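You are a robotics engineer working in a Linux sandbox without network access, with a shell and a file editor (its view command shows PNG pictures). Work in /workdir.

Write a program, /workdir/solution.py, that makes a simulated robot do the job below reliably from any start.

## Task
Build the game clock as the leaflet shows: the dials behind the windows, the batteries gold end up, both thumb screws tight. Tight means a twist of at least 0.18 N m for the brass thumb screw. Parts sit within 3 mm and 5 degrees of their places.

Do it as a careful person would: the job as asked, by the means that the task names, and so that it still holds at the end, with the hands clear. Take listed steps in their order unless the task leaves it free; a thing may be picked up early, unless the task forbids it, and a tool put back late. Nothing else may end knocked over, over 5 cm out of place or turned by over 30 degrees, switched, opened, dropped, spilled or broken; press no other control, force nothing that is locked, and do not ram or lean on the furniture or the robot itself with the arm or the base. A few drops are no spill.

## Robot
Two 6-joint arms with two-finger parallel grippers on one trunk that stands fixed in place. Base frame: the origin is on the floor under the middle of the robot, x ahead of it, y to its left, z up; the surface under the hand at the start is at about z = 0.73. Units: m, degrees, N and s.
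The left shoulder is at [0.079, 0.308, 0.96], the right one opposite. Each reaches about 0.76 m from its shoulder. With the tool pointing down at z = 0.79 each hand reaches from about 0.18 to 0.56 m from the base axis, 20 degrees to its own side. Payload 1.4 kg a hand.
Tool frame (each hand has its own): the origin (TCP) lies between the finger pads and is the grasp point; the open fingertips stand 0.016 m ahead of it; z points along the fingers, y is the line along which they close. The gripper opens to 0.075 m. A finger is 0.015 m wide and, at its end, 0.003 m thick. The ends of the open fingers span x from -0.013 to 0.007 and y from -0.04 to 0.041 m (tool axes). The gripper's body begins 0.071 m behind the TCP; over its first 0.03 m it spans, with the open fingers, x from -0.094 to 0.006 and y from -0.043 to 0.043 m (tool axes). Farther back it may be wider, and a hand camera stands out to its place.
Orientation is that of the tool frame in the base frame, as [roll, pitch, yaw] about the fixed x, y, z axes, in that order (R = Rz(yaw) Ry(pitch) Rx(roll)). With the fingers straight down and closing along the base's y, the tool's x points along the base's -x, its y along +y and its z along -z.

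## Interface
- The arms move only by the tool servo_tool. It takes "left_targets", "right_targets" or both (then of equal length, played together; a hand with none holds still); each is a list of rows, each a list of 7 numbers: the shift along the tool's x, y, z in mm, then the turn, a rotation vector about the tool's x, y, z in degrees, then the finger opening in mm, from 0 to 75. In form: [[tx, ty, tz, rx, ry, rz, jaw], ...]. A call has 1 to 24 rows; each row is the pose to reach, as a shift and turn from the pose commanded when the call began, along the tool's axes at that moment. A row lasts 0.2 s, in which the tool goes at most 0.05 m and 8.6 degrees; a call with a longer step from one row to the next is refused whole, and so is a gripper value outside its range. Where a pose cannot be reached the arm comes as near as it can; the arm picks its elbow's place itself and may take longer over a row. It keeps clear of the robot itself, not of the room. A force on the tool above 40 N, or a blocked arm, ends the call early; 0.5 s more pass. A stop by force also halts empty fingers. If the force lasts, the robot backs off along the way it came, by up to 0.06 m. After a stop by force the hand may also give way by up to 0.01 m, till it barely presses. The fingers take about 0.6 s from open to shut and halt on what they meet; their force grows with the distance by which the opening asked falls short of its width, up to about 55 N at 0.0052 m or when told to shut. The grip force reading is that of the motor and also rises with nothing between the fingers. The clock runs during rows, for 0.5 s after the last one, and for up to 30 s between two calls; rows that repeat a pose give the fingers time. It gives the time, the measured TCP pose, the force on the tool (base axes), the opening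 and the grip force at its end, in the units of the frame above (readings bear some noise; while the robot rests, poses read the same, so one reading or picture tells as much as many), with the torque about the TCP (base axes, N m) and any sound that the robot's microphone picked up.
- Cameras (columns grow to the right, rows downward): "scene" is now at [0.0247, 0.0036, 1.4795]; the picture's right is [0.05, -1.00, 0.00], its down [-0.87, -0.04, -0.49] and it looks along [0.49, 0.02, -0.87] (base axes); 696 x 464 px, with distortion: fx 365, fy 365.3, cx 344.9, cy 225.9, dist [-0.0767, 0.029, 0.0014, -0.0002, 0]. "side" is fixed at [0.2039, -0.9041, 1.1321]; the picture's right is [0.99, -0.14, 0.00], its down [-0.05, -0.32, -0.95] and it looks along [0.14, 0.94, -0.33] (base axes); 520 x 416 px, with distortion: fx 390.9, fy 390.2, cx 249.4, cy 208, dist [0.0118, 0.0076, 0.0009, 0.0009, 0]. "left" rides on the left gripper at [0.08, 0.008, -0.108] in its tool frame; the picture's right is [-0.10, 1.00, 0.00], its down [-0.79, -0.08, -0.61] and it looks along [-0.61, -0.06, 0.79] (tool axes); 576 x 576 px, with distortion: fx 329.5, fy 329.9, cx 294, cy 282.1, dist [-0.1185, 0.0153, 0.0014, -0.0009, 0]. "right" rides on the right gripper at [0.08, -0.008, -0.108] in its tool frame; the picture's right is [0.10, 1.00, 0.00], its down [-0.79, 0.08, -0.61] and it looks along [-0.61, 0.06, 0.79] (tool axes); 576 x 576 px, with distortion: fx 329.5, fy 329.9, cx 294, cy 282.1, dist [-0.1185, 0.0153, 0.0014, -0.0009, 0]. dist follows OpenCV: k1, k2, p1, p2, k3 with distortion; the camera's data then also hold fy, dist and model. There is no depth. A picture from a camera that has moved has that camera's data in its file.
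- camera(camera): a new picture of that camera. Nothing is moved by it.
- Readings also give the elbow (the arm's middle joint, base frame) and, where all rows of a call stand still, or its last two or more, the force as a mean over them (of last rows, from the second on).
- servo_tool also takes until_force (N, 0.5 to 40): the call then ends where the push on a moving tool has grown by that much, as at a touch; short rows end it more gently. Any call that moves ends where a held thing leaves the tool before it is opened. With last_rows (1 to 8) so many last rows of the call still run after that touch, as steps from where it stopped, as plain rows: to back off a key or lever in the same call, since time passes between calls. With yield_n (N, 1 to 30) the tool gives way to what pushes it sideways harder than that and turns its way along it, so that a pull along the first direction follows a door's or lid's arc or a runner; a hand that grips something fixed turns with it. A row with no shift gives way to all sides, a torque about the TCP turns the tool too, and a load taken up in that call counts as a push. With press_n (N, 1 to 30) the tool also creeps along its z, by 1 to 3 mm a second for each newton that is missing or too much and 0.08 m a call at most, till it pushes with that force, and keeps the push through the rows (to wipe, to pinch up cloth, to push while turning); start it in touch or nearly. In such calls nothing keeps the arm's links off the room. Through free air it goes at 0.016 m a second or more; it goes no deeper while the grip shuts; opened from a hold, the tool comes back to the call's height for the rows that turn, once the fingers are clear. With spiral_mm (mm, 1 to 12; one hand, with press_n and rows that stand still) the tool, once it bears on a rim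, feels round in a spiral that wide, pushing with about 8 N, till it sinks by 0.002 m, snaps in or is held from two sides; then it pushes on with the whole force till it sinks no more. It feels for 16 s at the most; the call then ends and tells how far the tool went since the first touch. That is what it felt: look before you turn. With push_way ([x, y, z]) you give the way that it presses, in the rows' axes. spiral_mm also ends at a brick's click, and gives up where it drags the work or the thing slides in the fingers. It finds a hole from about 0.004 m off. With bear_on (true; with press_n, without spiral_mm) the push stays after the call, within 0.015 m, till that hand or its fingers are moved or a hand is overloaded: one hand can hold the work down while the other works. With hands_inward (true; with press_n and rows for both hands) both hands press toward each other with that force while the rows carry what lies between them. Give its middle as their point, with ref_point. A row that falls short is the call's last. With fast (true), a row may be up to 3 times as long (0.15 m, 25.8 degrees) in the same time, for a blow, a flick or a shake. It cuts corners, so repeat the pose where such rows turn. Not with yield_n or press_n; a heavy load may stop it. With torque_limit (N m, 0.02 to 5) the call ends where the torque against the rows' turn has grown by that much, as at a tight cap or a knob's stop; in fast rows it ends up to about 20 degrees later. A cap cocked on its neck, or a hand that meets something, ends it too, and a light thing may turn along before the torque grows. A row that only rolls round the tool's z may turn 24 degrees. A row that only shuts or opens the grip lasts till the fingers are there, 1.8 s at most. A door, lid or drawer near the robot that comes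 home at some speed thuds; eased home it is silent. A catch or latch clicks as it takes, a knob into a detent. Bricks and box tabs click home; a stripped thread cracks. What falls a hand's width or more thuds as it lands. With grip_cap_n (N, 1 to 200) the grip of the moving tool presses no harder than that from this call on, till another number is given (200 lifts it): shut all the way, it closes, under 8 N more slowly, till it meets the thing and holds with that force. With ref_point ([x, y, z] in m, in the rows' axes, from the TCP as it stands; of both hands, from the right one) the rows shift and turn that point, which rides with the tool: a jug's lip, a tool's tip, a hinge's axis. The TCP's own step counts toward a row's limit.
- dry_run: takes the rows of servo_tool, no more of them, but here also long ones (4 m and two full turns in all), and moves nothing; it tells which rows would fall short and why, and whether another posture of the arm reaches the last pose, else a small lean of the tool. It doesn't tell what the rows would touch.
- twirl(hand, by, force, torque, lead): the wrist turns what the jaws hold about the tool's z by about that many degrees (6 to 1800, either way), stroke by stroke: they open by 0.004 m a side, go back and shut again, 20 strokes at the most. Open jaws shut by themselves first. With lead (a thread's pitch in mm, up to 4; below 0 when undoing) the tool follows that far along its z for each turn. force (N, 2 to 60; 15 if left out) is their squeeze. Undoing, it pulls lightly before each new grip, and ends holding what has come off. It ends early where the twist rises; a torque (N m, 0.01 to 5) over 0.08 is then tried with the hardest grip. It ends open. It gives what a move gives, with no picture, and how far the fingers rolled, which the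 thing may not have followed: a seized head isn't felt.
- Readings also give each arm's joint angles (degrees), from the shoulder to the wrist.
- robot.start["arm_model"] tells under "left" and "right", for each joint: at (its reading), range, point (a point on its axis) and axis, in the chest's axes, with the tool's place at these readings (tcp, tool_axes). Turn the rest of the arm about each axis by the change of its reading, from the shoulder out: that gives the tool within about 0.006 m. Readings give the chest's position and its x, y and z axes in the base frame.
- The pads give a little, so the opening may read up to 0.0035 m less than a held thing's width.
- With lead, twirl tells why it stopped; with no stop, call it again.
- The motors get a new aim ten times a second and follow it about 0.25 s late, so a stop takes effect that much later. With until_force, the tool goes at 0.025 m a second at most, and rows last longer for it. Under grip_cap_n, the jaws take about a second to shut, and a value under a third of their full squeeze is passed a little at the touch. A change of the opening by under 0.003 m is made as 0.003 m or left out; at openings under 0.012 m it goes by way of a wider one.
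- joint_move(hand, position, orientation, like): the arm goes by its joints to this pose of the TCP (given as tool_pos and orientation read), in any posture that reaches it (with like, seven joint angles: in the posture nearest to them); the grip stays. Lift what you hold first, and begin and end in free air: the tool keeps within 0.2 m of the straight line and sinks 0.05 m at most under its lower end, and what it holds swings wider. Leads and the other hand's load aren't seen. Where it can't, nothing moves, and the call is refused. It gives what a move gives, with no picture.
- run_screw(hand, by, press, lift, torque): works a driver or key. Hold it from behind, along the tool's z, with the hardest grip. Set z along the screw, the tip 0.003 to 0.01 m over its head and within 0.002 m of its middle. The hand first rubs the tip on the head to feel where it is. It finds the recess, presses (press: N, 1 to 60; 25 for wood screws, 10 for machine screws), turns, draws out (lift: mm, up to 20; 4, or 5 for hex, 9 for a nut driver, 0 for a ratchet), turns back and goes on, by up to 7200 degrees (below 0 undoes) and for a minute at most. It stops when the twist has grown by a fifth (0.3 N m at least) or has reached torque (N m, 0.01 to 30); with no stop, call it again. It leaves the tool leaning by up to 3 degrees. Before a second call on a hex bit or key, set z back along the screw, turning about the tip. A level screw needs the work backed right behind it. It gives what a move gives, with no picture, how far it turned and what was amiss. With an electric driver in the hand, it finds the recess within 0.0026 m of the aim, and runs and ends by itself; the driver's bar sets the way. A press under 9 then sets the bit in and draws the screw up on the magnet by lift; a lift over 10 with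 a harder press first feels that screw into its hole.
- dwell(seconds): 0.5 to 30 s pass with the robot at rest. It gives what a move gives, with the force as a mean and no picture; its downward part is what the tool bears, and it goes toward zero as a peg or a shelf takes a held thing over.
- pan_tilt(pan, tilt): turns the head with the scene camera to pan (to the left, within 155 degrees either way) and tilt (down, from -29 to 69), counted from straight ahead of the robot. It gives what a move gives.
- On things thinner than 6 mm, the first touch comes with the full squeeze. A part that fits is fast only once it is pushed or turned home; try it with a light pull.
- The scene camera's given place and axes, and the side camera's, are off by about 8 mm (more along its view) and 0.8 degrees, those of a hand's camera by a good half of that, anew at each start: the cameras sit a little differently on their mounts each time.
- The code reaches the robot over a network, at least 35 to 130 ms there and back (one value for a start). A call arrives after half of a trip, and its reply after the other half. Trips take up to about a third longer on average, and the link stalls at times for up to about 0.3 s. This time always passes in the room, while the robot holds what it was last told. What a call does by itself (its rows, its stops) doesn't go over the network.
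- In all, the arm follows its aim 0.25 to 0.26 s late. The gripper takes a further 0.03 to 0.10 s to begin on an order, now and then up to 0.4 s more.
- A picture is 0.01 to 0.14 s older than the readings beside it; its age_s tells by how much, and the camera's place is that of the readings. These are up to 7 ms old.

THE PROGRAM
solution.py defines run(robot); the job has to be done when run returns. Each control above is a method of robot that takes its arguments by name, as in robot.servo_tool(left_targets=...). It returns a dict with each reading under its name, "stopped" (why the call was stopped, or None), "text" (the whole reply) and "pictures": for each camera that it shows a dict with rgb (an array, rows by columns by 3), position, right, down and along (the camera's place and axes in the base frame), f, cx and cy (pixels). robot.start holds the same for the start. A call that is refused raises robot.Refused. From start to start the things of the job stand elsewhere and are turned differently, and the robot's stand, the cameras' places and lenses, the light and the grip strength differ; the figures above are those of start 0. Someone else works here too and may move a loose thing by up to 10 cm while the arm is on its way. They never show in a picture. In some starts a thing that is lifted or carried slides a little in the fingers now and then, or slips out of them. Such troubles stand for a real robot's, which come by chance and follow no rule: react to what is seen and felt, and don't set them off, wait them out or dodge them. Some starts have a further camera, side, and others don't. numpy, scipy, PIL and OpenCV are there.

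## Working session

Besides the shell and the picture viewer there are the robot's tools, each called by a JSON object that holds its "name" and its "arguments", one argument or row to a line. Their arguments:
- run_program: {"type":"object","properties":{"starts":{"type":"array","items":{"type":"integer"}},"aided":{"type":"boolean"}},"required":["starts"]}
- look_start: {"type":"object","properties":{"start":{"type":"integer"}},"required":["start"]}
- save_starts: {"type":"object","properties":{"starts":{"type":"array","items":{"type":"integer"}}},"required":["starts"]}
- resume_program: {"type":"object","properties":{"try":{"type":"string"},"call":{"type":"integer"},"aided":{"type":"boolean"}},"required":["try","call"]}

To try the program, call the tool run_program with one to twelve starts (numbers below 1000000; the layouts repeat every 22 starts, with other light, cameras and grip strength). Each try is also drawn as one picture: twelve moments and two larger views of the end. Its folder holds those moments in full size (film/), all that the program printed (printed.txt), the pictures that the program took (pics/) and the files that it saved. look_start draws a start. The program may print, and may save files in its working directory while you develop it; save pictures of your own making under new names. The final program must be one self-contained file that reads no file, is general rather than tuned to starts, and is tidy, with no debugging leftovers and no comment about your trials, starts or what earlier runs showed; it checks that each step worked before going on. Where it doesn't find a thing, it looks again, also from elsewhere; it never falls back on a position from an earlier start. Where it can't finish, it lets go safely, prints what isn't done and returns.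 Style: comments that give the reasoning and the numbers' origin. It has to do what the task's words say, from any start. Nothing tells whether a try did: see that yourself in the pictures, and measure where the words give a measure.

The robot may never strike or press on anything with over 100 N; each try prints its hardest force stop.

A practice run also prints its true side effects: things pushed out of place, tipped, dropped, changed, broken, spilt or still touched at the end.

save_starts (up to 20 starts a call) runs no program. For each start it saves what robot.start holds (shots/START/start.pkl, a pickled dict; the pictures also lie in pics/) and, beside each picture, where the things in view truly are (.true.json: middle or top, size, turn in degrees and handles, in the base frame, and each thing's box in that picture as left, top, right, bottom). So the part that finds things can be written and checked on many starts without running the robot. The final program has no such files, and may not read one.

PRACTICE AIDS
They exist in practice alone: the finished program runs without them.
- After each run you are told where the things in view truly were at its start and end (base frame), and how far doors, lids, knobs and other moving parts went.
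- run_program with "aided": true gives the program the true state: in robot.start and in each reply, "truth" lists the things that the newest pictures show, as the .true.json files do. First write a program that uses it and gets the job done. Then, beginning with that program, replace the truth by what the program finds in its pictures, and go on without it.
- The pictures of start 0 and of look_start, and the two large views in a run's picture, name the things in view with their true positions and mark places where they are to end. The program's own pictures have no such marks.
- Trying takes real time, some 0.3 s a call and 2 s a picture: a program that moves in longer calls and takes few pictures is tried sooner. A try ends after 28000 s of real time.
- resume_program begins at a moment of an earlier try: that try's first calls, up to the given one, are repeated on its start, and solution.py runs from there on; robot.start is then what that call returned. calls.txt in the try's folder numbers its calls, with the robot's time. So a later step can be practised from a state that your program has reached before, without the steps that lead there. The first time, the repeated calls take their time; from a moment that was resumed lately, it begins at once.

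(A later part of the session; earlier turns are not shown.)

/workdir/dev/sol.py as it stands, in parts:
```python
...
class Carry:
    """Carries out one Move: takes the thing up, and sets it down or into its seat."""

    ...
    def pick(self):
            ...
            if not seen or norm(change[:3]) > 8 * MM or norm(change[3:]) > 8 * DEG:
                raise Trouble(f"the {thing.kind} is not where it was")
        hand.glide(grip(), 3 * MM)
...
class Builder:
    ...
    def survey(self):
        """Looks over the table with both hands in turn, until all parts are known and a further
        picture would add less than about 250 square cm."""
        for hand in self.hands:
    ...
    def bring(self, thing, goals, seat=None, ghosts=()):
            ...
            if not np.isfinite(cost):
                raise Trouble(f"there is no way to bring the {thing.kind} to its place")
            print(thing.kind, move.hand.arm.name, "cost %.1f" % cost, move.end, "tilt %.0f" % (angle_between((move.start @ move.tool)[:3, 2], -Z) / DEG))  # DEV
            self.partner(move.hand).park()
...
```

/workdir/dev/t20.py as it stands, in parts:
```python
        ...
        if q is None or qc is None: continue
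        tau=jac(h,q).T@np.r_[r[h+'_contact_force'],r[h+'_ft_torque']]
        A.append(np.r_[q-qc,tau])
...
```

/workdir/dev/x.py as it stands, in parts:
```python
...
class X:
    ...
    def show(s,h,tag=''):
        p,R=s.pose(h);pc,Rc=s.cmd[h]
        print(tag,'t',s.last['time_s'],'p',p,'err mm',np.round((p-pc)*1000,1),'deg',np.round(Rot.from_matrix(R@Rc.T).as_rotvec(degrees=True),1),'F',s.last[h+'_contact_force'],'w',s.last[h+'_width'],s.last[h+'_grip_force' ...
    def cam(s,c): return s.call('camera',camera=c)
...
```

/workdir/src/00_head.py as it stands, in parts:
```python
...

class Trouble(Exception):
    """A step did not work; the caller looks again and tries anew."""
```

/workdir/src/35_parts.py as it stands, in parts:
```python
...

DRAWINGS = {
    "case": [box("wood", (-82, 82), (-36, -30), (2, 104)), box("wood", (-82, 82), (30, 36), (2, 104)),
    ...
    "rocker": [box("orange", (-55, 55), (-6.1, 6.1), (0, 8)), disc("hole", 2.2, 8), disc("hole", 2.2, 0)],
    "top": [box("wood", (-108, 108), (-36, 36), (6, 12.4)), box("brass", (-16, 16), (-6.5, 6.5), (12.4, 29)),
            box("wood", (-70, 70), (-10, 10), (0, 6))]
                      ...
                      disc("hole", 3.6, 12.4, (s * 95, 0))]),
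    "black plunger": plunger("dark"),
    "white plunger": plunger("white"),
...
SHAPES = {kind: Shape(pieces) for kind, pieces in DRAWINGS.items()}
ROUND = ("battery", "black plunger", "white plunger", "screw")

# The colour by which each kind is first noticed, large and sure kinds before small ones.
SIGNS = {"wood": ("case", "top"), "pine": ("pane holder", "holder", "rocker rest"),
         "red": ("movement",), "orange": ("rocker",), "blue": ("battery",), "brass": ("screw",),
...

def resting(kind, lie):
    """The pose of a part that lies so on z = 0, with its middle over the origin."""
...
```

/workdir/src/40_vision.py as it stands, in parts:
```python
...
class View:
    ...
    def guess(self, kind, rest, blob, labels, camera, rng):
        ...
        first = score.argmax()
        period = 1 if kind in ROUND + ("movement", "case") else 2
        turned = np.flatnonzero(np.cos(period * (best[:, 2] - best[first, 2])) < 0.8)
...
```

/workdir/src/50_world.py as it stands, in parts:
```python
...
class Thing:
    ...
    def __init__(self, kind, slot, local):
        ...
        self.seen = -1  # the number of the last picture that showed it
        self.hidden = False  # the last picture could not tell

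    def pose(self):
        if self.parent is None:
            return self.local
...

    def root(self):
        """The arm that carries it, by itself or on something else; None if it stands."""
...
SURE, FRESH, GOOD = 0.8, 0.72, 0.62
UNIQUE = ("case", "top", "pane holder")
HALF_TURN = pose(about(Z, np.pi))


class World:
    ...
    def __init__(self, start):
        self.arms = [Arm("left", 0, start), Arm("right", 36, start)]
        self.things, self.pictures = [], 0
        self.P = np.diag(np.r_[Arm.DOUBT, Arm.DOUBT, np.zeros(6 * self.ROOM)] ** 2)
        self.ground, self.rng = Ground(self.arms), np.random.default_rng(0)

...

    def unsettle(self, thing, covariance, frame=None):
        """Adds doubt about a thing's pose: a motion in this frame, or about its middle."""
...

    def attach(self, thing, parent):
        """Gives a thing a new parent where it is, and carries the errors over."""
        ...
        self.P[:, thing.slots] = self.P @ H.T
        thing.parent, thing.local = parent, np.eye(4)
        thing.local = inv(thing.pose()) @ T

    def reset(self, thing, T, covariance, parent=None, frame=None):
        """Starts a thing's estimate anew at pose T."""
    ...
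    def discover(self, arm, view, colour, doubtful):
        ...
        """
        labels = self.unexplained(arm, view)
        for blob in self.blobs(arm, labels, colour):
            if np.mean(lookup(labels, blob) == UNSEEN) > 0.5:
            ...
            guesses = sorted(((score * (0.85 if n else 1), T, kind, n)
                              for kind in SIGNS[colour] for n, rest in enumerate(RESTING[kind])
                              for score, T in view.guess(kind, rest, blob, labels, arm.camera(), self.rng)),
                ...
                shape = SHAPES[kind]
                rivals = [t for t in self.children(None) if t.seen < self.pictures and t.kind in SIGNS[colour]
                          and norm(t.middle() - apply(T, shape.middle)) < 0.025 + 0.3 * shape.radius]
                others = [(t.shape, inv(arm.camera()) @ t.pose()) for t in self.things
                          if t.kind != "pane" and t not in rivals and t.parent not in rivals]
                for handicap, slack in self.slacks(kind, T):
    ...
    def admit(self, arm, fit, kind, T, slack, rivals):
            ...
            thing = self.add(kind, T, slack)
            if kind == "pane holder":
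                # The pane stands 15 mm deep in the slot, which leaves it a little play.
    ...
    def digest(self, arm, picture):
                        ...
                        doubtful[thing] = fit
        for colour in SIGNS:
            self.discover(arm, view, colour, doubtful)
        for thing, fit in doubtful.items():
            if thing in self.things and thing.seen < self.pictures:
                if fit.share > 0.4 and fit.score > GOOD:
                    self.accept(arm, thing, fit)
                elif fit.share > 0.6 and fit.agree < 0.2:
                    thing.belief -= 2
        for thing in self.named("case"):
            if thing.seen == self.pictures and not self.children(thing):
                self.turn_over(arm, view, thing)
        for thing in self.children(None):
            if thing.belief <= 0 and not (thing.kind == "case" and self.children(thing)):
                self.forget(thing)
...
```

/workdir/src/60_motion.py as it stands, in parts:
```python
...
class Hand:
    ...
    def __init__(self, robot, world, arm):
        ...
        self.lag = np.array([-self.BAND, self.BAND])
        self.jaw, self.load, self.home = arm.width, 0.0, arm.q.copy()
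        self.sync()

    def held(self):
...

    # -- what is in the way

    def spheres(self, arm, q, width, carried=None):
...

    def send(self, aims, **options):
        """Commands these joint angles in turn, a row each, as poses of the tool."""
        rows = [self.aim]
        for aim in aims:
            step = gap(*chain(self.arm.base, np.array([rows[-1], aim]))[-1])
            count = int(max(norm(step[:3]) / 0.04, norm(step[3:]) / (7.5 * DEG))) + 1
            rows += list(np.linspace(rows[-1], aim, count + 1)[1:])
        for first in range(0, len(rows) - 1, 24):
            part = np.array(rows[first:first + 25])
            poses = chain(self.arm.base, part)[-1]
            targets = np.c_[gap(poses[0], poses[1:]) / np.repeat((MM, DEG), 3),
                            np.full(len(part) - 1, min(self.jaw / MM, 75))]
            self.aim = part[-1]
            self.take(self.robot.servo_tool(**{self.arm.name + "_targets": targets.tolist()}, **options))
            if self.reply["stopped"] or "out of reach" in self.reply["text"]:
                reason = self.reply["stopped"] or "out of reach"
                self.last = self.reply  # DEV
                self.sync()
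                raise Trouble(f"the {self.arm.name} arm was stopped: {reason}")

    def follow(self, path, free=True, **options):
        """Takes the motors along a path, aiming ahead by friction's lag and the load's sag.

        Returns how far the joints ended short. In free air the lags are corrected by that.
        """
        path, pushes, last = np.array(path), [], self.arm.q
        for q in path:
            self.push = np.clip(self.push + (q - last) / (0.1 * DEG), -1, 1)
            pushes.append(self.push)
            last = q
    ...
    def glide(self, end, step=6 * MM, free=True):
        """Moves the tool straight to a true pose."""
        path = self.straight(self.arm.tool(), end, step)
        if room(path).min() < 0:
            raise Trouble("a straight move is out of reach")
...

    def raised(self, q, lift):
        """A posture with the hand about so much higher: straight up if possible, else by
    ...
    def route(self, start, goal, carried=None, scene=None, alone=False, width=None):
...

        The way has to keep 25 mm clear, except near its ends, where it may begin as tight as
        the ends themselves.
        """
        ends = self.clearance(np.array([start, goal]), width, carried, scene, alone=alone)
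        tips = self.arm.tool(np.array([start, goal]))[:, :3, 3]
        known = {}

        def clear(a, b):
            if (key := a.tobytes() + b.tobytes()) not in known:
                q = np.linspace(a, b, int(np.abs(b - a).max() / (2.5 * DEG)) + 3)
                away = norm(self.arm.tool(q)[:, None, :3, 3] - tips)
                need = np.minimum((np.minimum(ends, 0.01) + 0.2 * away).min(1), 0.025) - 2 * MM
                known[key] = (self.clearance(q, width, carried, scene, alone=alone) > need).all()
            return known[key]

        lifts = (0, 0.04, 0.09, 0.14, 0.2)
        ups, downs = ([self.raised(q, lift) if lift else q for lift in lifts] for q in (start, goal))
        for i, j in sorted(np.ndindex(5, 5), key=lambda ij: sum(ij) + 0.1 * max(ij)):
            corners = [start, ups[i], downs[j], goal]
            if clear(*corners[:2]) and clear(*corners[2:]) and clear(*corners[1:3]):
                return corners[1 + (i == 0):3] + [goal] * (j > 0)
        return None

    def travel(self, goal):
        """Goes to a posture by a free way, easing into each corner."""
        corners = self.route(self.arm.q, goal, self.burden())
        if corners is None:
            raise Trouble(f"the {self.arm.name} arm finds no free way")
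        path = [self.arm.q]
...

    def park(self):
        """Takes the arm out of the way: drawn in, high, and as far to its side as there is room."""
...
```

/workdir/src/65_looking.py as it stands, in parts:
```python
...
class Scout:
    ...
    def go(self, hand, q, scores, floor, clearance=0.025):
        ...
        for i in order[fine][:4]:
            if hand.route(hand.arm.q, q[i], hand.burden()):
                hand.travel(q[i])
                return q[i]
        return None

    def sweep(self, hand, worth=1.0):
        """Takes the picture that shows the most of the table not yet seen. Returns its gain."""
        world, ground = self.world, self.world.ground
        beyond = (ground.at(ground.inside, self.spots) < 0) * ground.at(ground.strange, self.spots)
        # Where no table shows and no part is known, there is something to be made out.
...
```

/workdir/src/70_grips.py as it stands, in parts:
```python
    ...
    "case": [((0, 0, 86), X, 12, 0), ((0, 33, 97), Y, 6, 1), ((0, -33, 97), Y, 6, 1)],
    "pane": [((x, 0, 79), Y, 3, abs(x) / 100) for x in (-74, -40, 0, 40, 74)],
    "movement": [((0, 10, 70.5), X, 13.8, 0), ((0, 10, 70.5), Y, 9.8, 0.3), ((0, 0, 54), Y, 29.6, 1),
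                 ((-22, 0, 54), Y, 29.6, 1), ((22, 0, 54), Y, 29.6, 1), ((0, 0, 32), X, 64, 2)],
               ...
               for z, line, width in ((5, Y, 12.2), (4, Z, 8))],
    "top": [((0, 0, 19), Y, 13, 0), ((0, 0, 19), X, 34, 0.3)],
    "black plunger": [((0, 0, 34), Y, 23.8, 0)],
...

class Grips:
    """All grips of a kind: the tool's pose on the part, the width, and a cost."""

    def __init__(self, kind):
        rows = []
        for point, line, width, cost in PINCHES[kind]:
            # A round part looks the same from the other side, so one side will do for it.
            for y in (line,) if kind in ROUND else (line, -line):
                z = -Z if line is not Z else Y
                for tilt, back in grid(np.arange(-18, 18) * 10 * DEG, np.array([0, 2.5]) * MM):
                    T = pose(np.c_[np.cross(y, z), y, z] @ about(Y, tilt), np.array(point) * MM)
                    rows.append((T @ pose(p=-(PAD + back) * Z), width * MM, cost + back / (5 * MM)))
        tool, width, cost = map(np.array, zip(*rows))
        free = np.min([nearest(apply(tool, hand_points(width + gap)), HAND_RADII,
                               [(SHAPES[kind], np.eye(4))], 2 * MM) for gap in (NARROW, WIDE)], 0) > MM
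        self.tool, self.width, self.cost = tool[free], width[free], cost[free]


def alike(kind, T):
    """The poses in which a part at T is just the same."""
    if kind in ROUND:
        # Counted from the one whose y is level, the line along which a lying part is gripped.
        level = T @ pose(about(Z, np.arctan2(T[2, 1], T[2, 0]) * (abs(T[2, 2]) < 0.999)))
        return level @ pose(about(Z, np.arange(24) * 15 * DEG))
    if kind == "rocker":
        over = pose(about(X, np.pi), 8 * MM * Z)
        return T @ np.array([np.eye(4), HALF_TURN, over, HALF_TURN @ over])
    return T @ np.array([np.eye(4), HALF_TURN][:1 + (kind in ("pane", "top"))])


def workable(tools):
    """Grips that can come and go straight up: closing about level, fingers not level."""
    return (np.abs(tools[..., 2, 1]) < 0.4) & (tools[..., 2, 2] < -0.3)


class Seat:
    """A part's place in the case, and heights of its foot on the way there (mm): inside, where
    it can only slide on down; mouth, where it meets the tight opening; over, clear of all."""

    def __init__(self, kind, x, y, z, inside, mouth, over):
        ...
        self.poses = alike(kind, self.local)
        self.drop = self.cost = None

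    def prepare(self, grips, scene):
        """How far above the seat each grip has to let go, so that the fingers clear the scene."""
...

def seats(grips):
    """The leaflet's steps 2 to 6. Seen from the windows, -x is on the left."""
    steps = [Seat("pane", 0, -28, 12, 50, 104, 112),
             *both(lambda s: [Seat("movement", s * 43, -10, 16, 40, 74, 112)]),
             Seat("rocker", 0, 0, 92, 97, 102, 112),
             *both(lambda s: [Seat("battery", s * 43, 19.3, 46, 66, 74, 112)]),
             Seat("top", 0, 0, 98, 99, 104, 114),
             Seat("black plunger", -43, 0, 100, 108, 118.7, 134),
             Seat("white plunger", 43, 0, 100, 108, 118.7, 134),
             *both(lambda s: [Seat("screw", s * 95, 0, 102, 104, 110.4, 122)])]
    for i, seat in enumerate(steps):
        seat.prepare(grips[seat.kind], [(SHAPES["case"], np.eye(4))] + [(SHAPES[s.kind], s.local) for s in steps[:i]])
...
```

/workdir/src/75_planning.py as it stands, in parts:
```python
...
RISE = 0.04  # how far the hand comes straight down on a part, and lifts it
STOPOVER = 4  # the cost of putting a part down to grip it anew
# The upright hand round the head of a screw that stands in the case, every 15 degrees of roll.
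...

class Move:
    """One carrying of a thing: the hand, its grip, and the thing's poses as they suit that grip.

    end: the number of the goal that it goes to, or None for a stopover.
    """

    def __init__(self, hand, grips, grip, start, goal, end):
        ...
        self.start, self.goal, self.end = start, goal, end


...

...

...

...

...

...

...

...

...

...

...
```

```bash
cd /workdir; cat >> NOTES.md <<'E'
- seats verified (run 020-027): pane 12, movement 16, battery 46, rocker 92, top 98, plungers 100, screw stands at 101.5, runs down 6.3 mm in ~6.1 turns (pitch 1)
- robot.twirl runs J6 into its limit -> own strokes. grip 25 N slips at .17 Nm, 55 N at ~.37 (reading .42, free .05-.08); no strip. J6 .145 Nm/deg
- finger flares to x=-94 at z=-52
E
python - <<'E'
import sys; sys.path.insert(0,'dev')
from ed import *
sub('00_head.py','''    """A step did not work; the caller looks again and tries anew."""
''','''    """A step did not work; the caller looks again, at this thing above all, and tries anew."""

    def __init__(self, message, thing=None):
        super().__init__(message)
        self.thing = thing
''')
# parts
between('35_parts.py','DRAWINGS = {','    "pane": [','''def windows():
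    return both(lambda s: [rod("bezel", 30.5, (-37, -36), (s * 43, 49), 1),
                           disc("steel", 26.8, -37, (s * 43, 49), 1)])


def fittings(level):
    """Handle, bushes and screw holes on the top's face, which lies at this level."""
    return [box("brass", (-16.5, 16.5), (-6.5, 6.5), (level, level + 16.6))] + both(
        lambda s: [rod("brass", 8.1, (level, level + 8.3), (s * 43, 0)),
                   disc("hole", 4, level + 8.3, (s * 43, 0)), disc("hole", 3.6, level, (s * 95, 0))])


DRAWINGS = {
    "case": [box("wood", (-82, 82), (-36, -30), (2, 104)), box("wood", (-82, 82), (30, 36), (2, 104)),
             box("dark", (-82, 82), (-30, 30), (2.5, 16)), box("dark", (-82, 82), (5.5, 30), (16, 74)),
             box("dark", (-10.4, 10.4), (-26, 5.5), (16, 74)), box("dark", (-6, 6), (-26, 30), (74, 92)),
             rod("steel", 1.7, (92, 102))] + windows()
    + both(lambda s: [box("wood", (s * 82, s * 108), (-36, 36), (2, 104)),
                      box("dark", (s * 75.6, s * 82), (-26, 5.5), (16, 74)),
                      box("dark", (-6, 6), (s * 7, s * 9.3), (92, 96.5)),
                      disc("brass", 5.7, 104, (s * 95, 0)), disc("hole", 2.7, 104.1, (s * 95, 0)),
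                      disc("hole", 7.3, 74, (s * 43, 19.3))]),
    "closed case": [box("wood", (-108, 108), (-36, 36), (2, 110.4))] + windows() + fittings(110.4),
''')
between('35_parts.py','    "top": [box','    "black plunger": plunger','''    "top": [box("wood", (-108, 108), (-36, 36), (6, 12.4)), box("wood", (-70, 70), (-10, 10), (0, 6))]
    + fittings(12.4),
''')
sub('35_parts.py','"wood": ("case", "top")','"wood": ("case", "closed case", "top")')
sub('35_parts.py','''def resting(kind, lie):''','''def alike(kind, T):
    """The poses in which a part at T is just the same."""
    if kind in ROUND:
        # Counted from the one whose y is level, the line along which a lying part is gripped.
        level = T @ pose(about(Z, np.arctan2(T[2, 1], T[2, 0]) * (abs(T[2, 2]) < 0.999)))
        return level @ pose(about(Z, np.arange(24) * 15 * DEG))
    if kind == "rocker":
        over = pose(about(X, np.pi), 8 * MM * Z)
        return T @ np.array([np.eye(4), HALF_TURN, over, HALF_TURN @ over])
    return T @ np.array([np.eye(4), HALF_TURN][:1 + (kind in ("pane", "top"))])


def like(kind, T, wanted):
    """Of the poses that are like T, the one that is turned most nearly as the wanted one."""
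    if kind in ROUND:
        return pose(swing(wanted[:3, 2], T[:3, 2]) @ wanted[:3, :3], T[:3, 3])
    poses = alike(kind, T)
    return poses[norm(gap(poses, wanted)[:, 3:]).argmin()]


def resting(kind, lie):''')
sub('35_parts.py','ROUND = ("battery", "black plunger", "white plunger", "screw")\n','ROUND = ("battery", "black plunger", "white plunger", "screw")\nHALF_TURN = pose(about(Z, np.pi))\n')
sub('40_vision.py','("movement", "case")','("movement", "case", "closed case")')
# world
sub('50_world.py','UNIQUE = ("case", "top", "pane holder")\nHALF_TURN = pose(about(Z, np.pi))\n','UNIQUE = ("case", "closed case", "top", "pane holder")\n')
sub('50_world.py','''        self.hidden = False  # the last picture could not tell
''','''        self.hidden = False  # the last picture could not tell
        self.play = None  # how it may have slid in the fingers or stuck above its seat (covariance)
        self.failures = []  # poses of the tool in which it could not be gripped
''')
sub('50_world.py','''        self.things, self.pictures = [], 0
''','''        self.things, self.pictures = [], 0
        self.sought = set(SHAPES) - {"closed case"}  # the kinds that may lie on the table
''')
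between('50_world.py','    def unsettle','    def attach','''    def doubt(self, thing, covariance, frame=None):
        """A covariance of motions in this frame, or about a thing's middle, in the thing's axes."""
        A = adjoint(inv(thing.pose()) @ (pose(p=thing.middle()) if frame is None else frame))
        return A @ covariance @ A.T

    def unsettle(self, thing, covariance, frame=None):
        self.P[thing.slots, thing.slots] += self.doubt(thing, covariance, frame)

''')
sub('50_world.py','''        thing.parent, thing.local = parent, np.eye(4)
        thing.local = inv(thing.pose()) @ T

''','''        thing.place(parent, T)

''')
sub('50_world.py','''        thing.parent, thing.local = parent, np.eye(4)
        thing.local = inv(thing.pose()) @ T
''','''        thing.place(parent, T)
''')
sub('50_world.py','''    def root(self):''','''    def place(self, parent, T):
        self.parent, self.local, self.play = parent, np.eye(4), None
        self.local = inv(self.pose()) @ T

    def root(self):''')
sub('50_world.py','''        labels = self.unexplained(arm, view)
        for blob in self.blobs(arm, labels, colour):''','''        kinds = [kind for kind in SIGNS[colour] if kind in self.sought]
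        labels = self.unexplained(arm, view)
        for blob in self.blobs(arm, labels, colour) if kinds else ():''')
sub('50_world.py','for kind in SIGNS[colour] for n, rest','for kind in kinds for n, rest')
sub('50_world.py','''            if kind == "pane holder":''','''            if kind == "pane holder" and "pane" in self.sought:''')
sub('50_world.py','''        for colour in SIGNS:
            self.discover''','''        for thing, fit in doubtful.items():
            if thing.play is not None and thing.seen < self.pictures:
                wider = self.sight(arm, view, thing, thing.play)
                if wider and wider.score > max(fit.score + 0.1, GOOD):
                    self.P[thing.slots, thing.slots] += thing.play
                    doubtful[thing] = wider
        for colour in SIGNS:
            self.discover''')
sub('50_world.py','''                elif fit.share > 0.6 and fit.agree < 0.2:
                    thing.belief -= 2''','''                elif fit.share > 0.6 and fit.agree < 0.2 and (
                        not isinstance(thing.parent, Thing) or thing.parent.seen == self.pictures):
                    thing.belief = max(thing.belief - 2, 0)''')
sub('50_world.py','''            if thing.belief <= 0 and not (thing.kind == "case" and self.children(thing)):''','''            if thing.belief <= 0 and thing is not self.case:''')
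sub('50_world.py','''        self.things, self.pictures = [], 0
''','''        self.things, self.pictures = [], 0
        self.case = None  # the one that is built on, once that is settled
''')
sub('50_world.py','''                          if t.kind != "pane" and t not in rivals''','''                          if t.kind != "pane" and t not in rivals''')
sub('50_world.py','''                rivals = [t for t in self.children(None) if t.seen < self.pictures and t.kind in SIGNS[colour]
                          and norm(t.middle() - apply(T, shape.middle)) < 0.025 + 0.3 * shape.radius]''','''                rivals = [t for t in self.children(None) if t.seen < self.pictures and t.kind in SIGNS[colour]
                          and norm(t.middle() - apply(T, shape.middle)) < 0.025 + 0.3 * shape.radius
                          and (t is not self.case or t.kind == kind)]''')
# grips
between('70_grips.py','class Grips:','def workable','''class Grips:
    """All grips of a kind: the tool's pose on the part, the width, and a cost; and the pose and
    the opening with which the tool comes to it.

    The pane often stands too far out for fingers that are square to it. Fingers that come
    askew turn it, with its light holder, as they shut; 30 degrees would be out of place.
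    """

    def __init__(self, kind):
        rows = []
        skews = np.array([0, -11, 11, -22, 22] if kind == "pane" else [0]) * DEG
        for point, line, width, cost in PINCHES[kind]:
            point, width = np.array(point) * MM, width * MM
            # A round part looks the same from the other side, so one side will do for it.
            for y in (line,) if kind in ROUND else (line, -line):
                z = -Z if line is not Z else Y
                for tilt, back, skew in grid(np.arange(-18, 18) * 10 * DEG, np.array([0, 2.5]) * MM, skews):
                    T = pose(np.c_[np.cross(y, z), y, z] @ about(Y, tilt)) @ pose(p=-(PAD + back) * Z)
                    rows.append((shifted(T, point), width, cost + back / (5 * MM) + abs(skew) / (7 * DEG),
                                 pose(about(Z, skew), point) @ T, width + WIDE + 0.04 * abs(skew)))
        tool, width, cost, approach, opening = map(np.array, zip(*rows))
        free = np.min([nearest(apply(T, hand_points(w)), HAND_RADII, [(SHAPES[kind], np.eye(4))], 2 * MM)
                       for T, w in ((tool, width + NARROW), (approach, opening))], 0) > MM
        self.tool, self.width, self.cost, self.approach, self.opening = (
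            a[free] for a in (tool, width, cost, approach, opening))


''')
between('70_grips.py','def seats(grips):','    for i, seat in','''def seats(grips):
    """The leaflet's steps 2 to 6. Seen from the windows, -x is on the left."""
    steps = [Seat("pane", 0, -28, 12, 50, 104, 112),
             *both(lambda s: [Seat("movement", s * 43, -10, 16, 40, 74, 112)]),
             Seat("rocker", 0, 0, 92, 97.5, 102, 112),
             *both(lambda s: [Seat("battery", s * 43, 19.3, 46, 67, 74, 112)]),
             Seat("top", 0, 0, 98, 101, 104, 116),
             Seat("black plunger", -43, 0, 100, 108, 118.7, 134),
             Seat("white plunger", 43, 0, 100, 108, 118.7, 134),
             *both(lambda s: [Seat("screw", s * 95, 0, 101.5, 105, 110.4, 122)])]
''')
sub('70_grips.py','''        self.drop = self.cost = None
''','''        self.drop = self.cost = None
        self.twist = 0.0  # of a screw, as measured (N m)
''')
sub('70_grips.py','''    "top": [((0, 0, 19), Y, 13, 0)''','''    "closed case": [],
    "top": [((0, 0, 19), Y, 13, 0)''')
sub('70_grips.py','''    "closed case": [],
''','')
# planner
between('75_planning.py','class Move:','class Planner','''class Move:
    """One carrying of a thing: the hand, its grip, and the thing's poses as they suit that grip.

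    end: the number of the goal that it goes to, or None for a stopover.
    """

    def __init__(self, hand, grips, grip, start, goal, end):
        self.hand, self.grip, self.start, self.goal, self.end = hand, grip, start, goal, end
        self.tool, self.width = grips.tool[grip], grips.width[grip]
        self.approach, self.opening = grips.approach[grip], grips.opening[grip]


''')
between('75_planning.py','    def stances','        cost = cost + 3 *','''    def stances(self, tools, width, scene, low=0, high=RISE, cost=0):
        """The costs of tools (pose, grip) that are open so wide, among the things of a scene."""
        low, width, cost = (np.broadcast_to(a, tools.shape[:2]) for a in (low, width, cost))
''')
between('75_planning.py','    def picks','    def places','''    def picks(self, thing, T, ghosts=()):
        """The poses that are like T, and the costs of the grips on a thing that lies so."""
        world, grips, poses = self.world, self.grips[thing.kind], alike(thing.kind, T)
        tools = poses[:, None] @ grips.approach
        cost = np.zeros(tools.shape[:2])
        for failure in thing.failures:
            cost += 3 * (norm(tools - failure).sum(-1) < 0.8)
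        inside = [(t.shape, T @ t.local) for t in world.children(thing)]
        costs = self.stances(tools, grips.opening, world.obstacles(thing) + inside + list(ghosts), cost=cost)
        if thing.kind == "pane" and thing.parent:
            # The holder needs room to turn with the pane.
            v, g = np.nonzero(np.isfinite(costs).any(1) & (grips.opening > grips.width + WIDE + MM))
            turned = tools[v, g] @ inv(poses[v] @ grips.tool[g]) @ thing.parent.pose()
            points = self.outline("pane holder", turned)
            tight = nearest(points, np.zeros(points.shape[1]), world.obstacles(thing.parent), 0.01) < 3 * MM
            costs[v[tight], :, g[tight]] += 20
        return poses, costs

    def holding(self, thing):
        """The same for a thing that is in a hand: only the grip that it has is possible."""
        grips = self.grips[thing.kind]
        off = gap(inv(thing.local), grips.tool)
        costs = np.full((1, 2, len(off)), np.inf)
        costs[0, self.world.arms.index(thing.parent),
              np.argmin(norm(off[:, :3]) + 0.05 * norm(off[:, 3:]) + 1e-4 * grips.cost)] = 0
        return thing.pose()[None], costs

    def puts(self, thing, seat, T):
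        """The same for a seat, with the case at pose T."""
        grips, poses = self.grips[seat.kind], T @ seat.poses
        scene = self.world.obstacles(self.world.case, thing)
        return poses, self.stances(poses[:, None] @ grips.tool, grips.width + NARROW, scene,
                                   seat.drop, seat.over, seat.cost)

''')
sub('75_planning.py','widths = np.broadcast_to(grips.width + WIDE, some.shape)[some]','widths = np.broadcast_to(grips.opening, some.shape)[some]')
between('75_planning.py','    def plan(self','        take, onward','''    def plan(self, thing, goals, puts, ghosts=(), aside=False):
        """The cost of bringing a thing to one of the goals, and the next Move on that way.

        aside: that move has to be to a stopover, clear of the ghosts (things still to come).
        """
        grips = self.grips[thing.kind]
        starts, picks = self.holding(thing) if thing.root() else self.picks(thing, thing.pose())
''')
sub('75_planning.py','best = np.inf if ghosts else','best = np.inf if aside else')
sub('75_planning.py','''        if best[0] < STOPOVER + 2 or thing.kind == "pane":''','''        if best[0] < STOPOVER + 2 or thing.kind == "pane" and not aside:''')
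sub('75_planning.py','''    def site(self, case, todo, loose):''','''    def stroke(self, screw):
        """The best way to turn a screw that stands in the case: the hand, its grip, and the
        screw's poses (in the case) from the beginning of a stroke to its end."""
        grips, case = self.grips["screw"], self.world.case
        poses = pose(about(Z, -np.arange(24) * 15 * DEG), screw.local[:3, 3])
        costs = self.stances(case.pose() @ poses[:, None] @ grips.tool, grips.width + STROKE_GAP,
                             self.world.obstacles(screw), -3 * MM, 0.025, 3 * grips.cost)
        costs += (angle_between(grips.tool[:, :3, 2], -Z) / (20 * DEG)) ** 2
        # From 30 to 150 degrees a stroke; short strokes take long.
        lengths = range(3, 12)
        runs = np.array([np.mean([np.roll(costs, -k, 0) for k in range(n)], 0) + 10 / (n - 1) for n in lengths])
        n, first, h, g = cheapest(runs)
        if not np.isfinite(runs.min()):
            raise Trouble("no hand can get at a screw to turn it", case)
        return self.hands[h], grips.tool[g], np.roll(poses, -first, 0)[:lengths[n]]

    def site(self, case, todo, loose):''')
sub('75_planning.py','''STOPOVER = 4 ''','''STROKE_GAP = 10 * MM  # how much wider than a screw's head the fingers go back round it
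STOPOVER = 4 ''')
# motion
between('60_motion.py','    def send(self','    def follow','''    def send(self, aims, **options):
        """Commands these joint angles in turn, a row each, as poses of the tool."""
        rows = [self.aim]
        for aim in aims:
            step = gap(*chain(self.arm.base, np.array([rows[-1], aim]))[-1])
            count = int(max(norm(step[:3]) / 0.04, norm(step[3:]) / (7.5 * DEG))) + 1
            rows += list(np.linspace(rows[-1], aim, count + 1)[1:])
        for first in range(0, len(rows) - 1, 24):
            part = np.array(rows[first:first + 25])
            poses = chain(self.arm.base, part)[-1]
            targets = np.c_[gap(poses[0], poses[1:]) / np.repeat((MM, DEG), 3),
                            np.full(len(part) - 1, min(self.jaw / MM, 75))]
            self.aim = part[-1]
            try:
                self.take(self.robot.servo_tool(**{self.arm.name + "_targets": targets.tolist()}, **options))
                reason = self.reply["stopped"] or "out of reach" * ("out of reach" in self.reply["text"])
            except self.robot.Refused as refusal:
                reason = str(refusal)
            if reason:
                self.sync()
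                raise Stopped(f"the {self.arm.name} arm was stopped: {reason}")

''')
sub('00_head.py','''        self.thing = thing
''','''        self.thing = thing


class Stopped(Trouble):
    """A move ended early."""
''')
sub('60_motion.py','''        path, pushes, last = np.array(path), [], self.arm.q
''','''        path, pushes, last = np.array(path), [], self.arm.q
        if room(path).min() < -DEG:
            raise Trouble(f"a move is out of the {self.arm.name} arm's reach")
''')
between('60_motion.py','''        path = self.straight(self.arm.tool(), end, step)
        if room''','    def raised','''        return self.follow(self.straight(self.arm.tool(), end, step), free)

''')
between('60_motion.py','        The way has to keep 25 mm','    def travel','''        The way has to keep 25 mm clear, except near its ends, where it may begin as tight as
        the ends themselves. If it can, it also passes above the tallest part (0.11 m), since
        someone may have moved one.
        """
        ends = self.clearance(np.array([start, goal]), width, carried, scene, alone=alone)
        tips = self.arm.tool(np.array([start, goal]))[:, :3, 3]
        known = {}

        def clear(a, b, floor):
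            q = np.linspace(a, b, int(np.abs(b - a).max() / (2.5 * DEG)) + 3)
            away = self.arm.tool(q)[:, None, :3, 3] - tips
            if ((away[..., 2] < 0.8 * norm(away[..., :2]) - 0.02).all(1) & (away[:, 0, 2] + tips[0, 2] < floor)).any():
                return False
            if (key := a.tobytes() + b.tobytes()) not in known:
                need = np.minimum((np.minimum(ends, 0.01) + 0.2 * norm(away)).min(1), 0.025) - 2 * MM
                known[key] = (self.clearance(q, width, carried, scene, alone=alone) > need).all()
            return known[key]

        lifts = (0, 0.04, 0.09, 0.14, 0.2)
        ups, downs = ([self.raised(q, lift) if lift else q for lift in lifts] for q in (start, goal))
        for floor in (TABLE + 0.13, 0):
            for i, j in sorted(np.ndindex(5, 5), key=lambda ij: sum(ij) + 0.1 * max(ij)):
                corners = [start, ups[i], downs[j], goal]
                if all(clear(*corners[k:k + 2], floor) for k in (1, 0, 2)):
                    return corners[1 + (i == 0):3] + [goal] * (j > 0)
        return None

''')
sub('60_motion.py','''        corners = self.route(self.arm.q, goal, self.burden())
''','''        if room(goal) < 0:
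            raise Trouble(f"a place is out of the {self.arm.name} arm's reach")
        corners = self.route(self.arm.q, goal, self.burden())
''')
sub('60_motion.py','''    def park(self):''','''    def rise(self, lift):
        """Backs off upward, as the hand came."""
        self.follow(np.linspace(self.arm.q, self.raised(self.arm.q, lift), int(lift / 0.01) + 2)[1:], free=False)

    def park(self):''')
sub('60_motion.py','''        self.jaw, self.load, self.home = arm.width, 0.0, arm.q.copy()
''','''        self.jaw, self.load, self.home = arm.width, 0.0, arm.q.copy()
        self.span = 0.0  # the opening that was read when it gripped what it holds
''')
sub('60_motion.py','''    # -- what is in the way
''','''    def lost_hold(self):
        """The fingers have closed further, to under half: what they held is gone."""
        return self.held() is not None and self.arm.width < self.span / 2

    # -- what is in the way
''')
E
cat > src/80_handling.py <<'E'
# ------------------------------------------------------------------------------- handling

# Weights in N, from how far the arm sags under them.
WEIGHTS = {"case": 7.0, "top": 1.0, "movement": 0.6, "pane": 0.5}


def misfit(seat, thing):
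    """How far a thing is from its seat in the case: shift and turn in the case's axes."""
    case = seat.case
    return gap(seat.local, like(seat.kind, inv(case.pose()) @ thing.pose(), seat.local))


class Carry:
    """Carries out one Move: takes the thing up, and sets it down or into its seat."""

    def __init__(self, world, move, thing):
        self.world, self.move, self.thing, self.hand, self.arm = world, move, thing, move.hand, move.hand.arm

    def pads(self):
        return self.arm.tool() @ pose(p=PAD * Z)

    def shown(self, thing):
        return thing in self.world.things and thing.seen == self.world.pictures

    def grip(self, rise=0.0):
        return shifted(like(self.thing.kind, self.thing.pose(), self.move.start) @ self.move.approach, rise * Z)

    def approach(self):
        """Comes down on the thing in stages. Each picture shows whether it is still there, and
        the nearer ones where it is to a fraction of a millimetre."""
        hand, thing = self.hand, self.thing
        hand.grip(self.move.opening)
        planned, sightings = self.grip(), []
        for stage in range(3):
            if stage == 0:
                high = hand.raised(self.arm.angles(self.grip(RISE)), 0.07)
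                if hand.clearance(high[None])[0] < 0.01:
                    continue
                hand.travel(high)
            elif stage == 1:
                hand.travel(self.arm.angles(self.grip(RISE)))
            else:
                hand.glide(self.grip(0.012))
            belief = thing.belief
            hand.look()
            sightings.append(stage > 0 and self.shown(thing))
            change = gap(planned, self.grip())
            say("  look", stage, self.shown(thing), thing.hidden, change)  # DEV
            if thing not in self.world.things or thing.belief < belief:
                raise Trouble(f"the {thing.kind} is not where it was", thing)
            if norm(change[:3]) > 8 * MM or norm(change[3:]) > 8 * DEG:
                raise Trouble(f"the {thing.kind} lies otherwise than it seemed")
        if not any(sightings):
            raise Trouble(f"the {thing.kind} can't be made out from above it", thing)

    def pick(self):
        world, hand, thing, move = self.world, self.hand, self.thing, self.move
        self.approach()
        # The joints stick, so the hand lands a millimetre or two off; by much more if it meets something.
        for tolerance in (2 * MM, 2.5 * MM, 3.5 * MM):
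            hand.glide(self.grip(), 3 * MM, free=False)
            miss = gap(self.grip(), self.arm.tool())
            say("  miss", miss)  # DEV
            if norm(miss[:3]) < tolerance:
                break
            hand.glide(self.grip(0.012))
        else:
            raise Trouble(f"the hand does not get down to the {thing.kind}", thing)
        hand.grip(0)
        say("  width %.1f of %.1f, %.0f N" % (self.arm.width / MM, move.width / MM, hand.reply[self.arm.name + "_grip_force"]))  # DEV
        # The pads give by up to 3.5 mm.
        if not max(move.width - 4 * MM, move.width / 3) < self.arm.width < move.width + 2.5 * MM:
            hand.grip(move.opening)
            world.unsettle(thing, spread((3, 3, 0.1), (0.1, 0.1, 5)))
            raise Trouble(f"the fingers did not close on the {thing.kind} as they should", thing)
        # The pads centre the thing and turn it flat to them; along them it stays as it was.
        pads, ideal = self.pads(), self.arm.tool() @ inv(move.tool)
        stood = like(thing.kind, thing.pose(), move.start)
        off = gap(pads, stood @ move.approach @ inv(move.tool) @ inv(ideal) @ pads) * (1, 0, 1, 0, 1, 0)
        held = pads @ nudge(off) @ inv(pads) @ ideal
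        if thing.kind == "pane":
            world.sought.discard("pane")
            world.reset(thing.parent, held @ inv(stood) @ thing.parent.pose(), spread((3, 3, 0.2), (0.2, 0.2, 3)))
        world.reset(thing, held, spread((1, 0.3, 1), (0.7, 1.5, 0.7)), self.arm, pads)
        thing.play = world.doubt(thing, spread((3, 0.1, 3), (0.3, 7, 0.3)), pads)
        hand.span = self.arm.width
        self.weigh(sum(WEIGHTS.get(t.kind, 0.2) for t in [thing] + world.children(thing)))
        hand.glide(shifted(self.arm.tool(), RISE * Z), 4 * MM)
        self.check_hold()

    def weigh(self, load):
        """The links bend unseen under a load, by about 0.4 degrees under the case."""
        self.world.moved(self.arm, abs(load - self.hand.load) * 8 * DEG)
        self.hand.load = load

    def check_hold(self):
        """Looks at the thing in the fingers, where it may have slid. Tells whether it showed."""
        if self.hand.lost_hold():
            raise Trouble(f"the {self.thing.kind} slipped out of the fingers")
        self.world.unsettle(self.thing, spread((0.4, 0.03, 0.4), (0.05, 0.5, 0.05)), self.pads())
        before = self.thing.local  # DEV
        self.hand.look()
        say("  hold", self.shown(self.thing), self.thing.hidden, "case", self.shown(self.world.case), gap(before, self.thing.local))  # DEV
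        return self.shown(self.thing)

    def aim(self, T):
        """The tool's pose that brings the thing to pose T."""
        return T @ inv(like(self.thing.kind, self.thing.local, inv(self.move.tool)))

    def let_go(self, parent, rise):
        hand = self.hand
        self.weigh(0)
        self.world.attach(self.thing, parent)
        hand.grip(self.move.width + NARROW)
        hand.glide(shifted(self.arm.tool(), rise * Z), 4 * MM, free=False)

    def put(self):
        """Sets the thing down on the table, and opens only when the table bears it."""
        world, hand, thing, goal = self.world, self.hand, self.thing, self.move.goal
        hand.travel(self.arm.angles(self.aim(shifted(goal, RISE * Z))))
        self.check_hold()
        others = world.obstacles()
        if nearest(apply(goal, thing.shape.body)[None], np.zeros(len(thing.shape.body)), others, 0.01)[0] < 2 * MM:
            raise Trouble(f"the place for the {thing.kind} is no longer free")
        hand.glide(self.aim(shifted(goal, 0.01 * Z)))
        hand.glide(self.aim(shifted(goal, -3 * MM * Z)), 2 * MM, free=False)
        if hand.load > 1:
            self.weigh(0)
            hand.glide(self.aim(shifted(goal, -3 * MM * Z)), free=False)
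        say("  down", gap(self.aim(goal), self.arm.tool()))  # DEV
        if thing.pose()[2, 3] > goal[2, 3] + 7 * MM:
            raise Trouble(f"something is under the {thing.kind}")
        self.let_go(None, RISE)
        world.reset(thing, goal, spread((3, 3, 0.2), (0.3, 0.3, 4)))
        thing.failures.clear()
        hand.look()
        say("  put", self.shown(thing), gap(goal, thing.pose()))  # DEV

    def insert(self, seat):
        """Puts the thing into its seat, and lets go once it is in."""
        world, hand, thing, case = self.world, self.hand, self.thing, self.world.case
        local, drop = seat.poses[self.move.end], seat.drop[self.move.end, self.move.grip]

        def aim(height, aside=np.zeros(3)):
            return self.aim(case.pose() @ shifted(local @ pose(about(Z, aside[2])), (*aside[:2], height)))

        sightings, planned = [], aim(0)
        for stage in range(2):
            if stage:
                hand.glide(aim(seat.mouth + 5 * MM))
            else:
                hand.travel(self.arm.angles(aim(seat.over + 8 * MM * (seat.kind != "pane"))))
            belief = case.belief
            self.check_hold()
            sightings.append(self.shown(case))
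            if case.belief < belief or stage and not any(sightings):
                raise Trouble("the case is not where it was", case)
            change = gap(planned, aim(0))
            if norm(change[:3]) > 12 * MM or norm(change[3:]) > 8 * DEG:
                raise Trouble(f"the case has moved, or the {thing.kind} in the fingers")
            if not stage and norm(misfit(seat, thing)[:2]) > 3 * MM:
                hand.glide(aim(seat.over))
        self.peck(seat, aim, drop)
        self.let_go(case, seat.over - drop)
        world.reset(thing, case.pose() @ seat.local, spread((0.5, 0.5, 1), 0.7), case)
        thing.play, seat.thing = world.doubt(thing, spread((3, 3, 5), 5)), thing

    def peck(self, seat, aim, drop):
        """Works the thing down to the height at which it may be let go.

        Each stroke aims 8 mm past where the thing was held up, which presses with about 3 N.
        If it does not get on, it is lifted and tried again: where it landed tells how to aim
        better, and after a few tries the aim wanders outward, in case the pictures misled.
        """
        hand, level, stalls, bias = self.hand, seat.mouth, 0, np.zeros(3)
        way, reach = [], 8 * MM
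        for count in range(40):
            wander = max(stalls - 3, 0) ** 0.5 * np.array(
                [0.5 * MM * np.cos(2.4 * stalls), 0.5 * MM * np.sin(2.4 * stalls), 0.15 * DEG * np.sin(stalls)])
            start = aim(level + 4 * MM, wander + bias) if stalls else self.arm.tool()
            way.append(hand.straight(start, aim(max(level - reach, drop - 3 * MM), wander + bias), 2.5 * MM))
            hand.follow(np.vstack(way), free=False)
            now = misfit(seat, self.thing)
            say("  peck", count, "mouth %.1f drop %.1f" % (seat.mouth / MM, drop / MM), now)  # DEV
            if hand.lost_hold():
                break
            if now[2] < drop + 1.5 * MM or stalls >= 2 and now[2] < seat.inside:
                return
            if now[2] < level - 3.5 * MM:
                # It has gone in, so this is where the opening is.
                way, reach, level, stalls = [], 16 * MM, now[2], 0
                bias[:2] += wander[:2]
                continue
            bias[:2] -= 0.4 * np.clip(now[:2] - wander[:2], -3 * MM, 3 * MM)
            if stalls % 4 == 1:
                self.check_hold()
            way, reach, level, stalls = [], 8 * MM, misfit(seat, self.thing)[2], stalls + 1
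            way.append(hand.straight(self.arm.tool(), shifted(self.arm.tool(), 5 * MM * Z)))
        hand.glide(shifted(self.arm.tool(), (seat.over - now[2]) * Z), free=False)
        raise Trouble(f"the {self.thing.kind} does not go in", self.world.case)


class Twirl:
    """Runs a thumb screw down with the fingers, stroke by stroke, and tightens it."""
    PITCH, TRAVEL = 1.0 * MM, 6.3 * MM  # from where it stands on its thread, to the top's face
    NEEDED, AIM = 0.18, 0.25  # N m; the readings scatter by 0.04

    def __init__(self, world, seat, hand, tool, poses):
        self.world, self.seat, self.screw, self.hand, self.arm = world, seat, seat.thing, hand, hand.arm
        # 2 mm deeper than a pinch, so that the pads cover the whole rim.
        self.tool, self.first, self.span = shifted(tool, -2 * MM * Z), poses[0, :3, :3], (len(poses) - 1) * 15 * DEG
        self.opening = 23.6 * MM + STROKE_GAP
        self.idle = [0.07]  # torques read while the screw ran freely: mostly the wrist's own friction

    def aim(self, angle, rise=0.0):
        """The tool's pose so far into a stroke. The screw turns clockwise, seen from above."""
        foot = (*self.seat.local[:2, 3], self.screw.local[2, 3] + rise)
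        return self.world.case.pose() @ pose(about(Z, -np.asarray(angle)) @ self.first, foot) @ self.tool

    def roll(self, start, end, rise=0.0, **options):
        angles = np.linspace(start, end, int(abs(end - start) / (6.5 * DEG)) + 2)[1:]
        self.hand.follow(self.arm.angles(self.aim(angles, rise)), free=self.hand.jaw > 0, **options)
        return self.hand.reply[self.arm.name + "_ft_torque"][2]

    def look(self):
        case, belief = self.world.case, self.world.case.belief
        before = case.pose()
        self.world.unsettle(case, spread((0.4, 0.4, 0), (0, 0, 0.2)))
        self.hand.look()
        say("  screw", self.screw.seen == self.world.pictures, case.seen == self.world.pictures, misfit(self.seat, self.screw))  # DEV
        if case.belief < belief or norm(gap(before, case.pose())[:3]) > 0.01:
            raise Trouble("the case is not where it was", case)

    def firm_up(self):
        """Turns on in steps of 3 degrees, reading the twist. Returns what it surely reached."""
        twists = [0, 0]
        for angle in np.arange(3 * DEG, min(self.span, 45 * DEG), 3 * DEG):
            twists.append(self.roll(angle - 3 * DEG, angle) - np.median(self.idle))
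            if min(twists[-2:]) > self.AIM:
                break
        say("  twists", np.round(twists, 2), np.median(self.idle))  # DEV
        return np.minimum(twists[1:], twists[:-1]).max(), angle

    def run(self):
        hand, seat, screw = self.hand, self.seat, self.screw
        hand.grip(self.opening)
        hand.travel(self.arm.angles(self.aim(0, 0.025)))
        self.look()
        hand.glide(self.aim(0, 0.012))
        self.look()
        hand.glide(self.aim(0), 3 * MM, free=False)
        lowest, turned, firm = seat.local[2, 3] - self.TRAVEL, 0, 0
        # Half as many turns again as it takes.
        while turned < 1.5 * 2 * np.pi * self.TRAVEL / self.PITCH and firm < 4:
            hand.grip(0)
            if self.arm.width < 19 * MM:
                hand.grip(self.opening)
                raise Trouble("the fingers missed a screw's head", screw)
            if firm:
                twist, angle = self.firm_up()
                seat.twist = max(seat.twist, twist)
                firm = 4 if twist > self.AIM else firm + 1 if twist > 0.1 else 0
            else:
                try:
                    torque, angle = self.roll(0, self.span, -MM, torque_limit=0.2), self.span
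                    firm = int(torque > np.median(self.idle) + 0.12)
                    self.idle += [torque] * (not firm)
                except Stopped as stop:
                    say("  ", stop)  # DEV
                    firm, angle = 1, norm(gap(self.aim(0), self.arm.tool())[3:])
            screw.local[2, 3] = max(screw.local[2, 3] - self.PITCH * angle / (2 * np.pi), lowest)
            hand.grip(self.opening)
            if firm < 4:
                self.roll(angle, 0)
            if firm or (turned + angle) // (2 * np.pi) > turned // (2 * np.pi):
                self.world.unsettle(screw, spread((0, 0, 1), 0))
                self.look()
            turned += angle
        say("  turned %.0f" % (turned / DEG))  # DEV
        hand.glide(shifted(self.arm.tool(), 0.025 * Z), 4 * MM, free=False)
        self.look()
        if seat.twist < self.NEEDED:
            raise Trouble("a screw does not get tight", screw)
E
sed -i 's/    case = seat.case\n//' src/80_handling.py
python - <<'E'
import sys; sys.path.insert(0,'dev')
from ed import *
sub('80_handling.py','''def misfit(seat, thing):
    """How far a thing is from its seat in the case: shift and turn in the case's axes."""
    case = seat.case
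    return gap(seat.local, like(seat.kind, inv(case.pose()) @ thing.pose(), seat.local))


''','')
s=open('src/80_handling.py').read()
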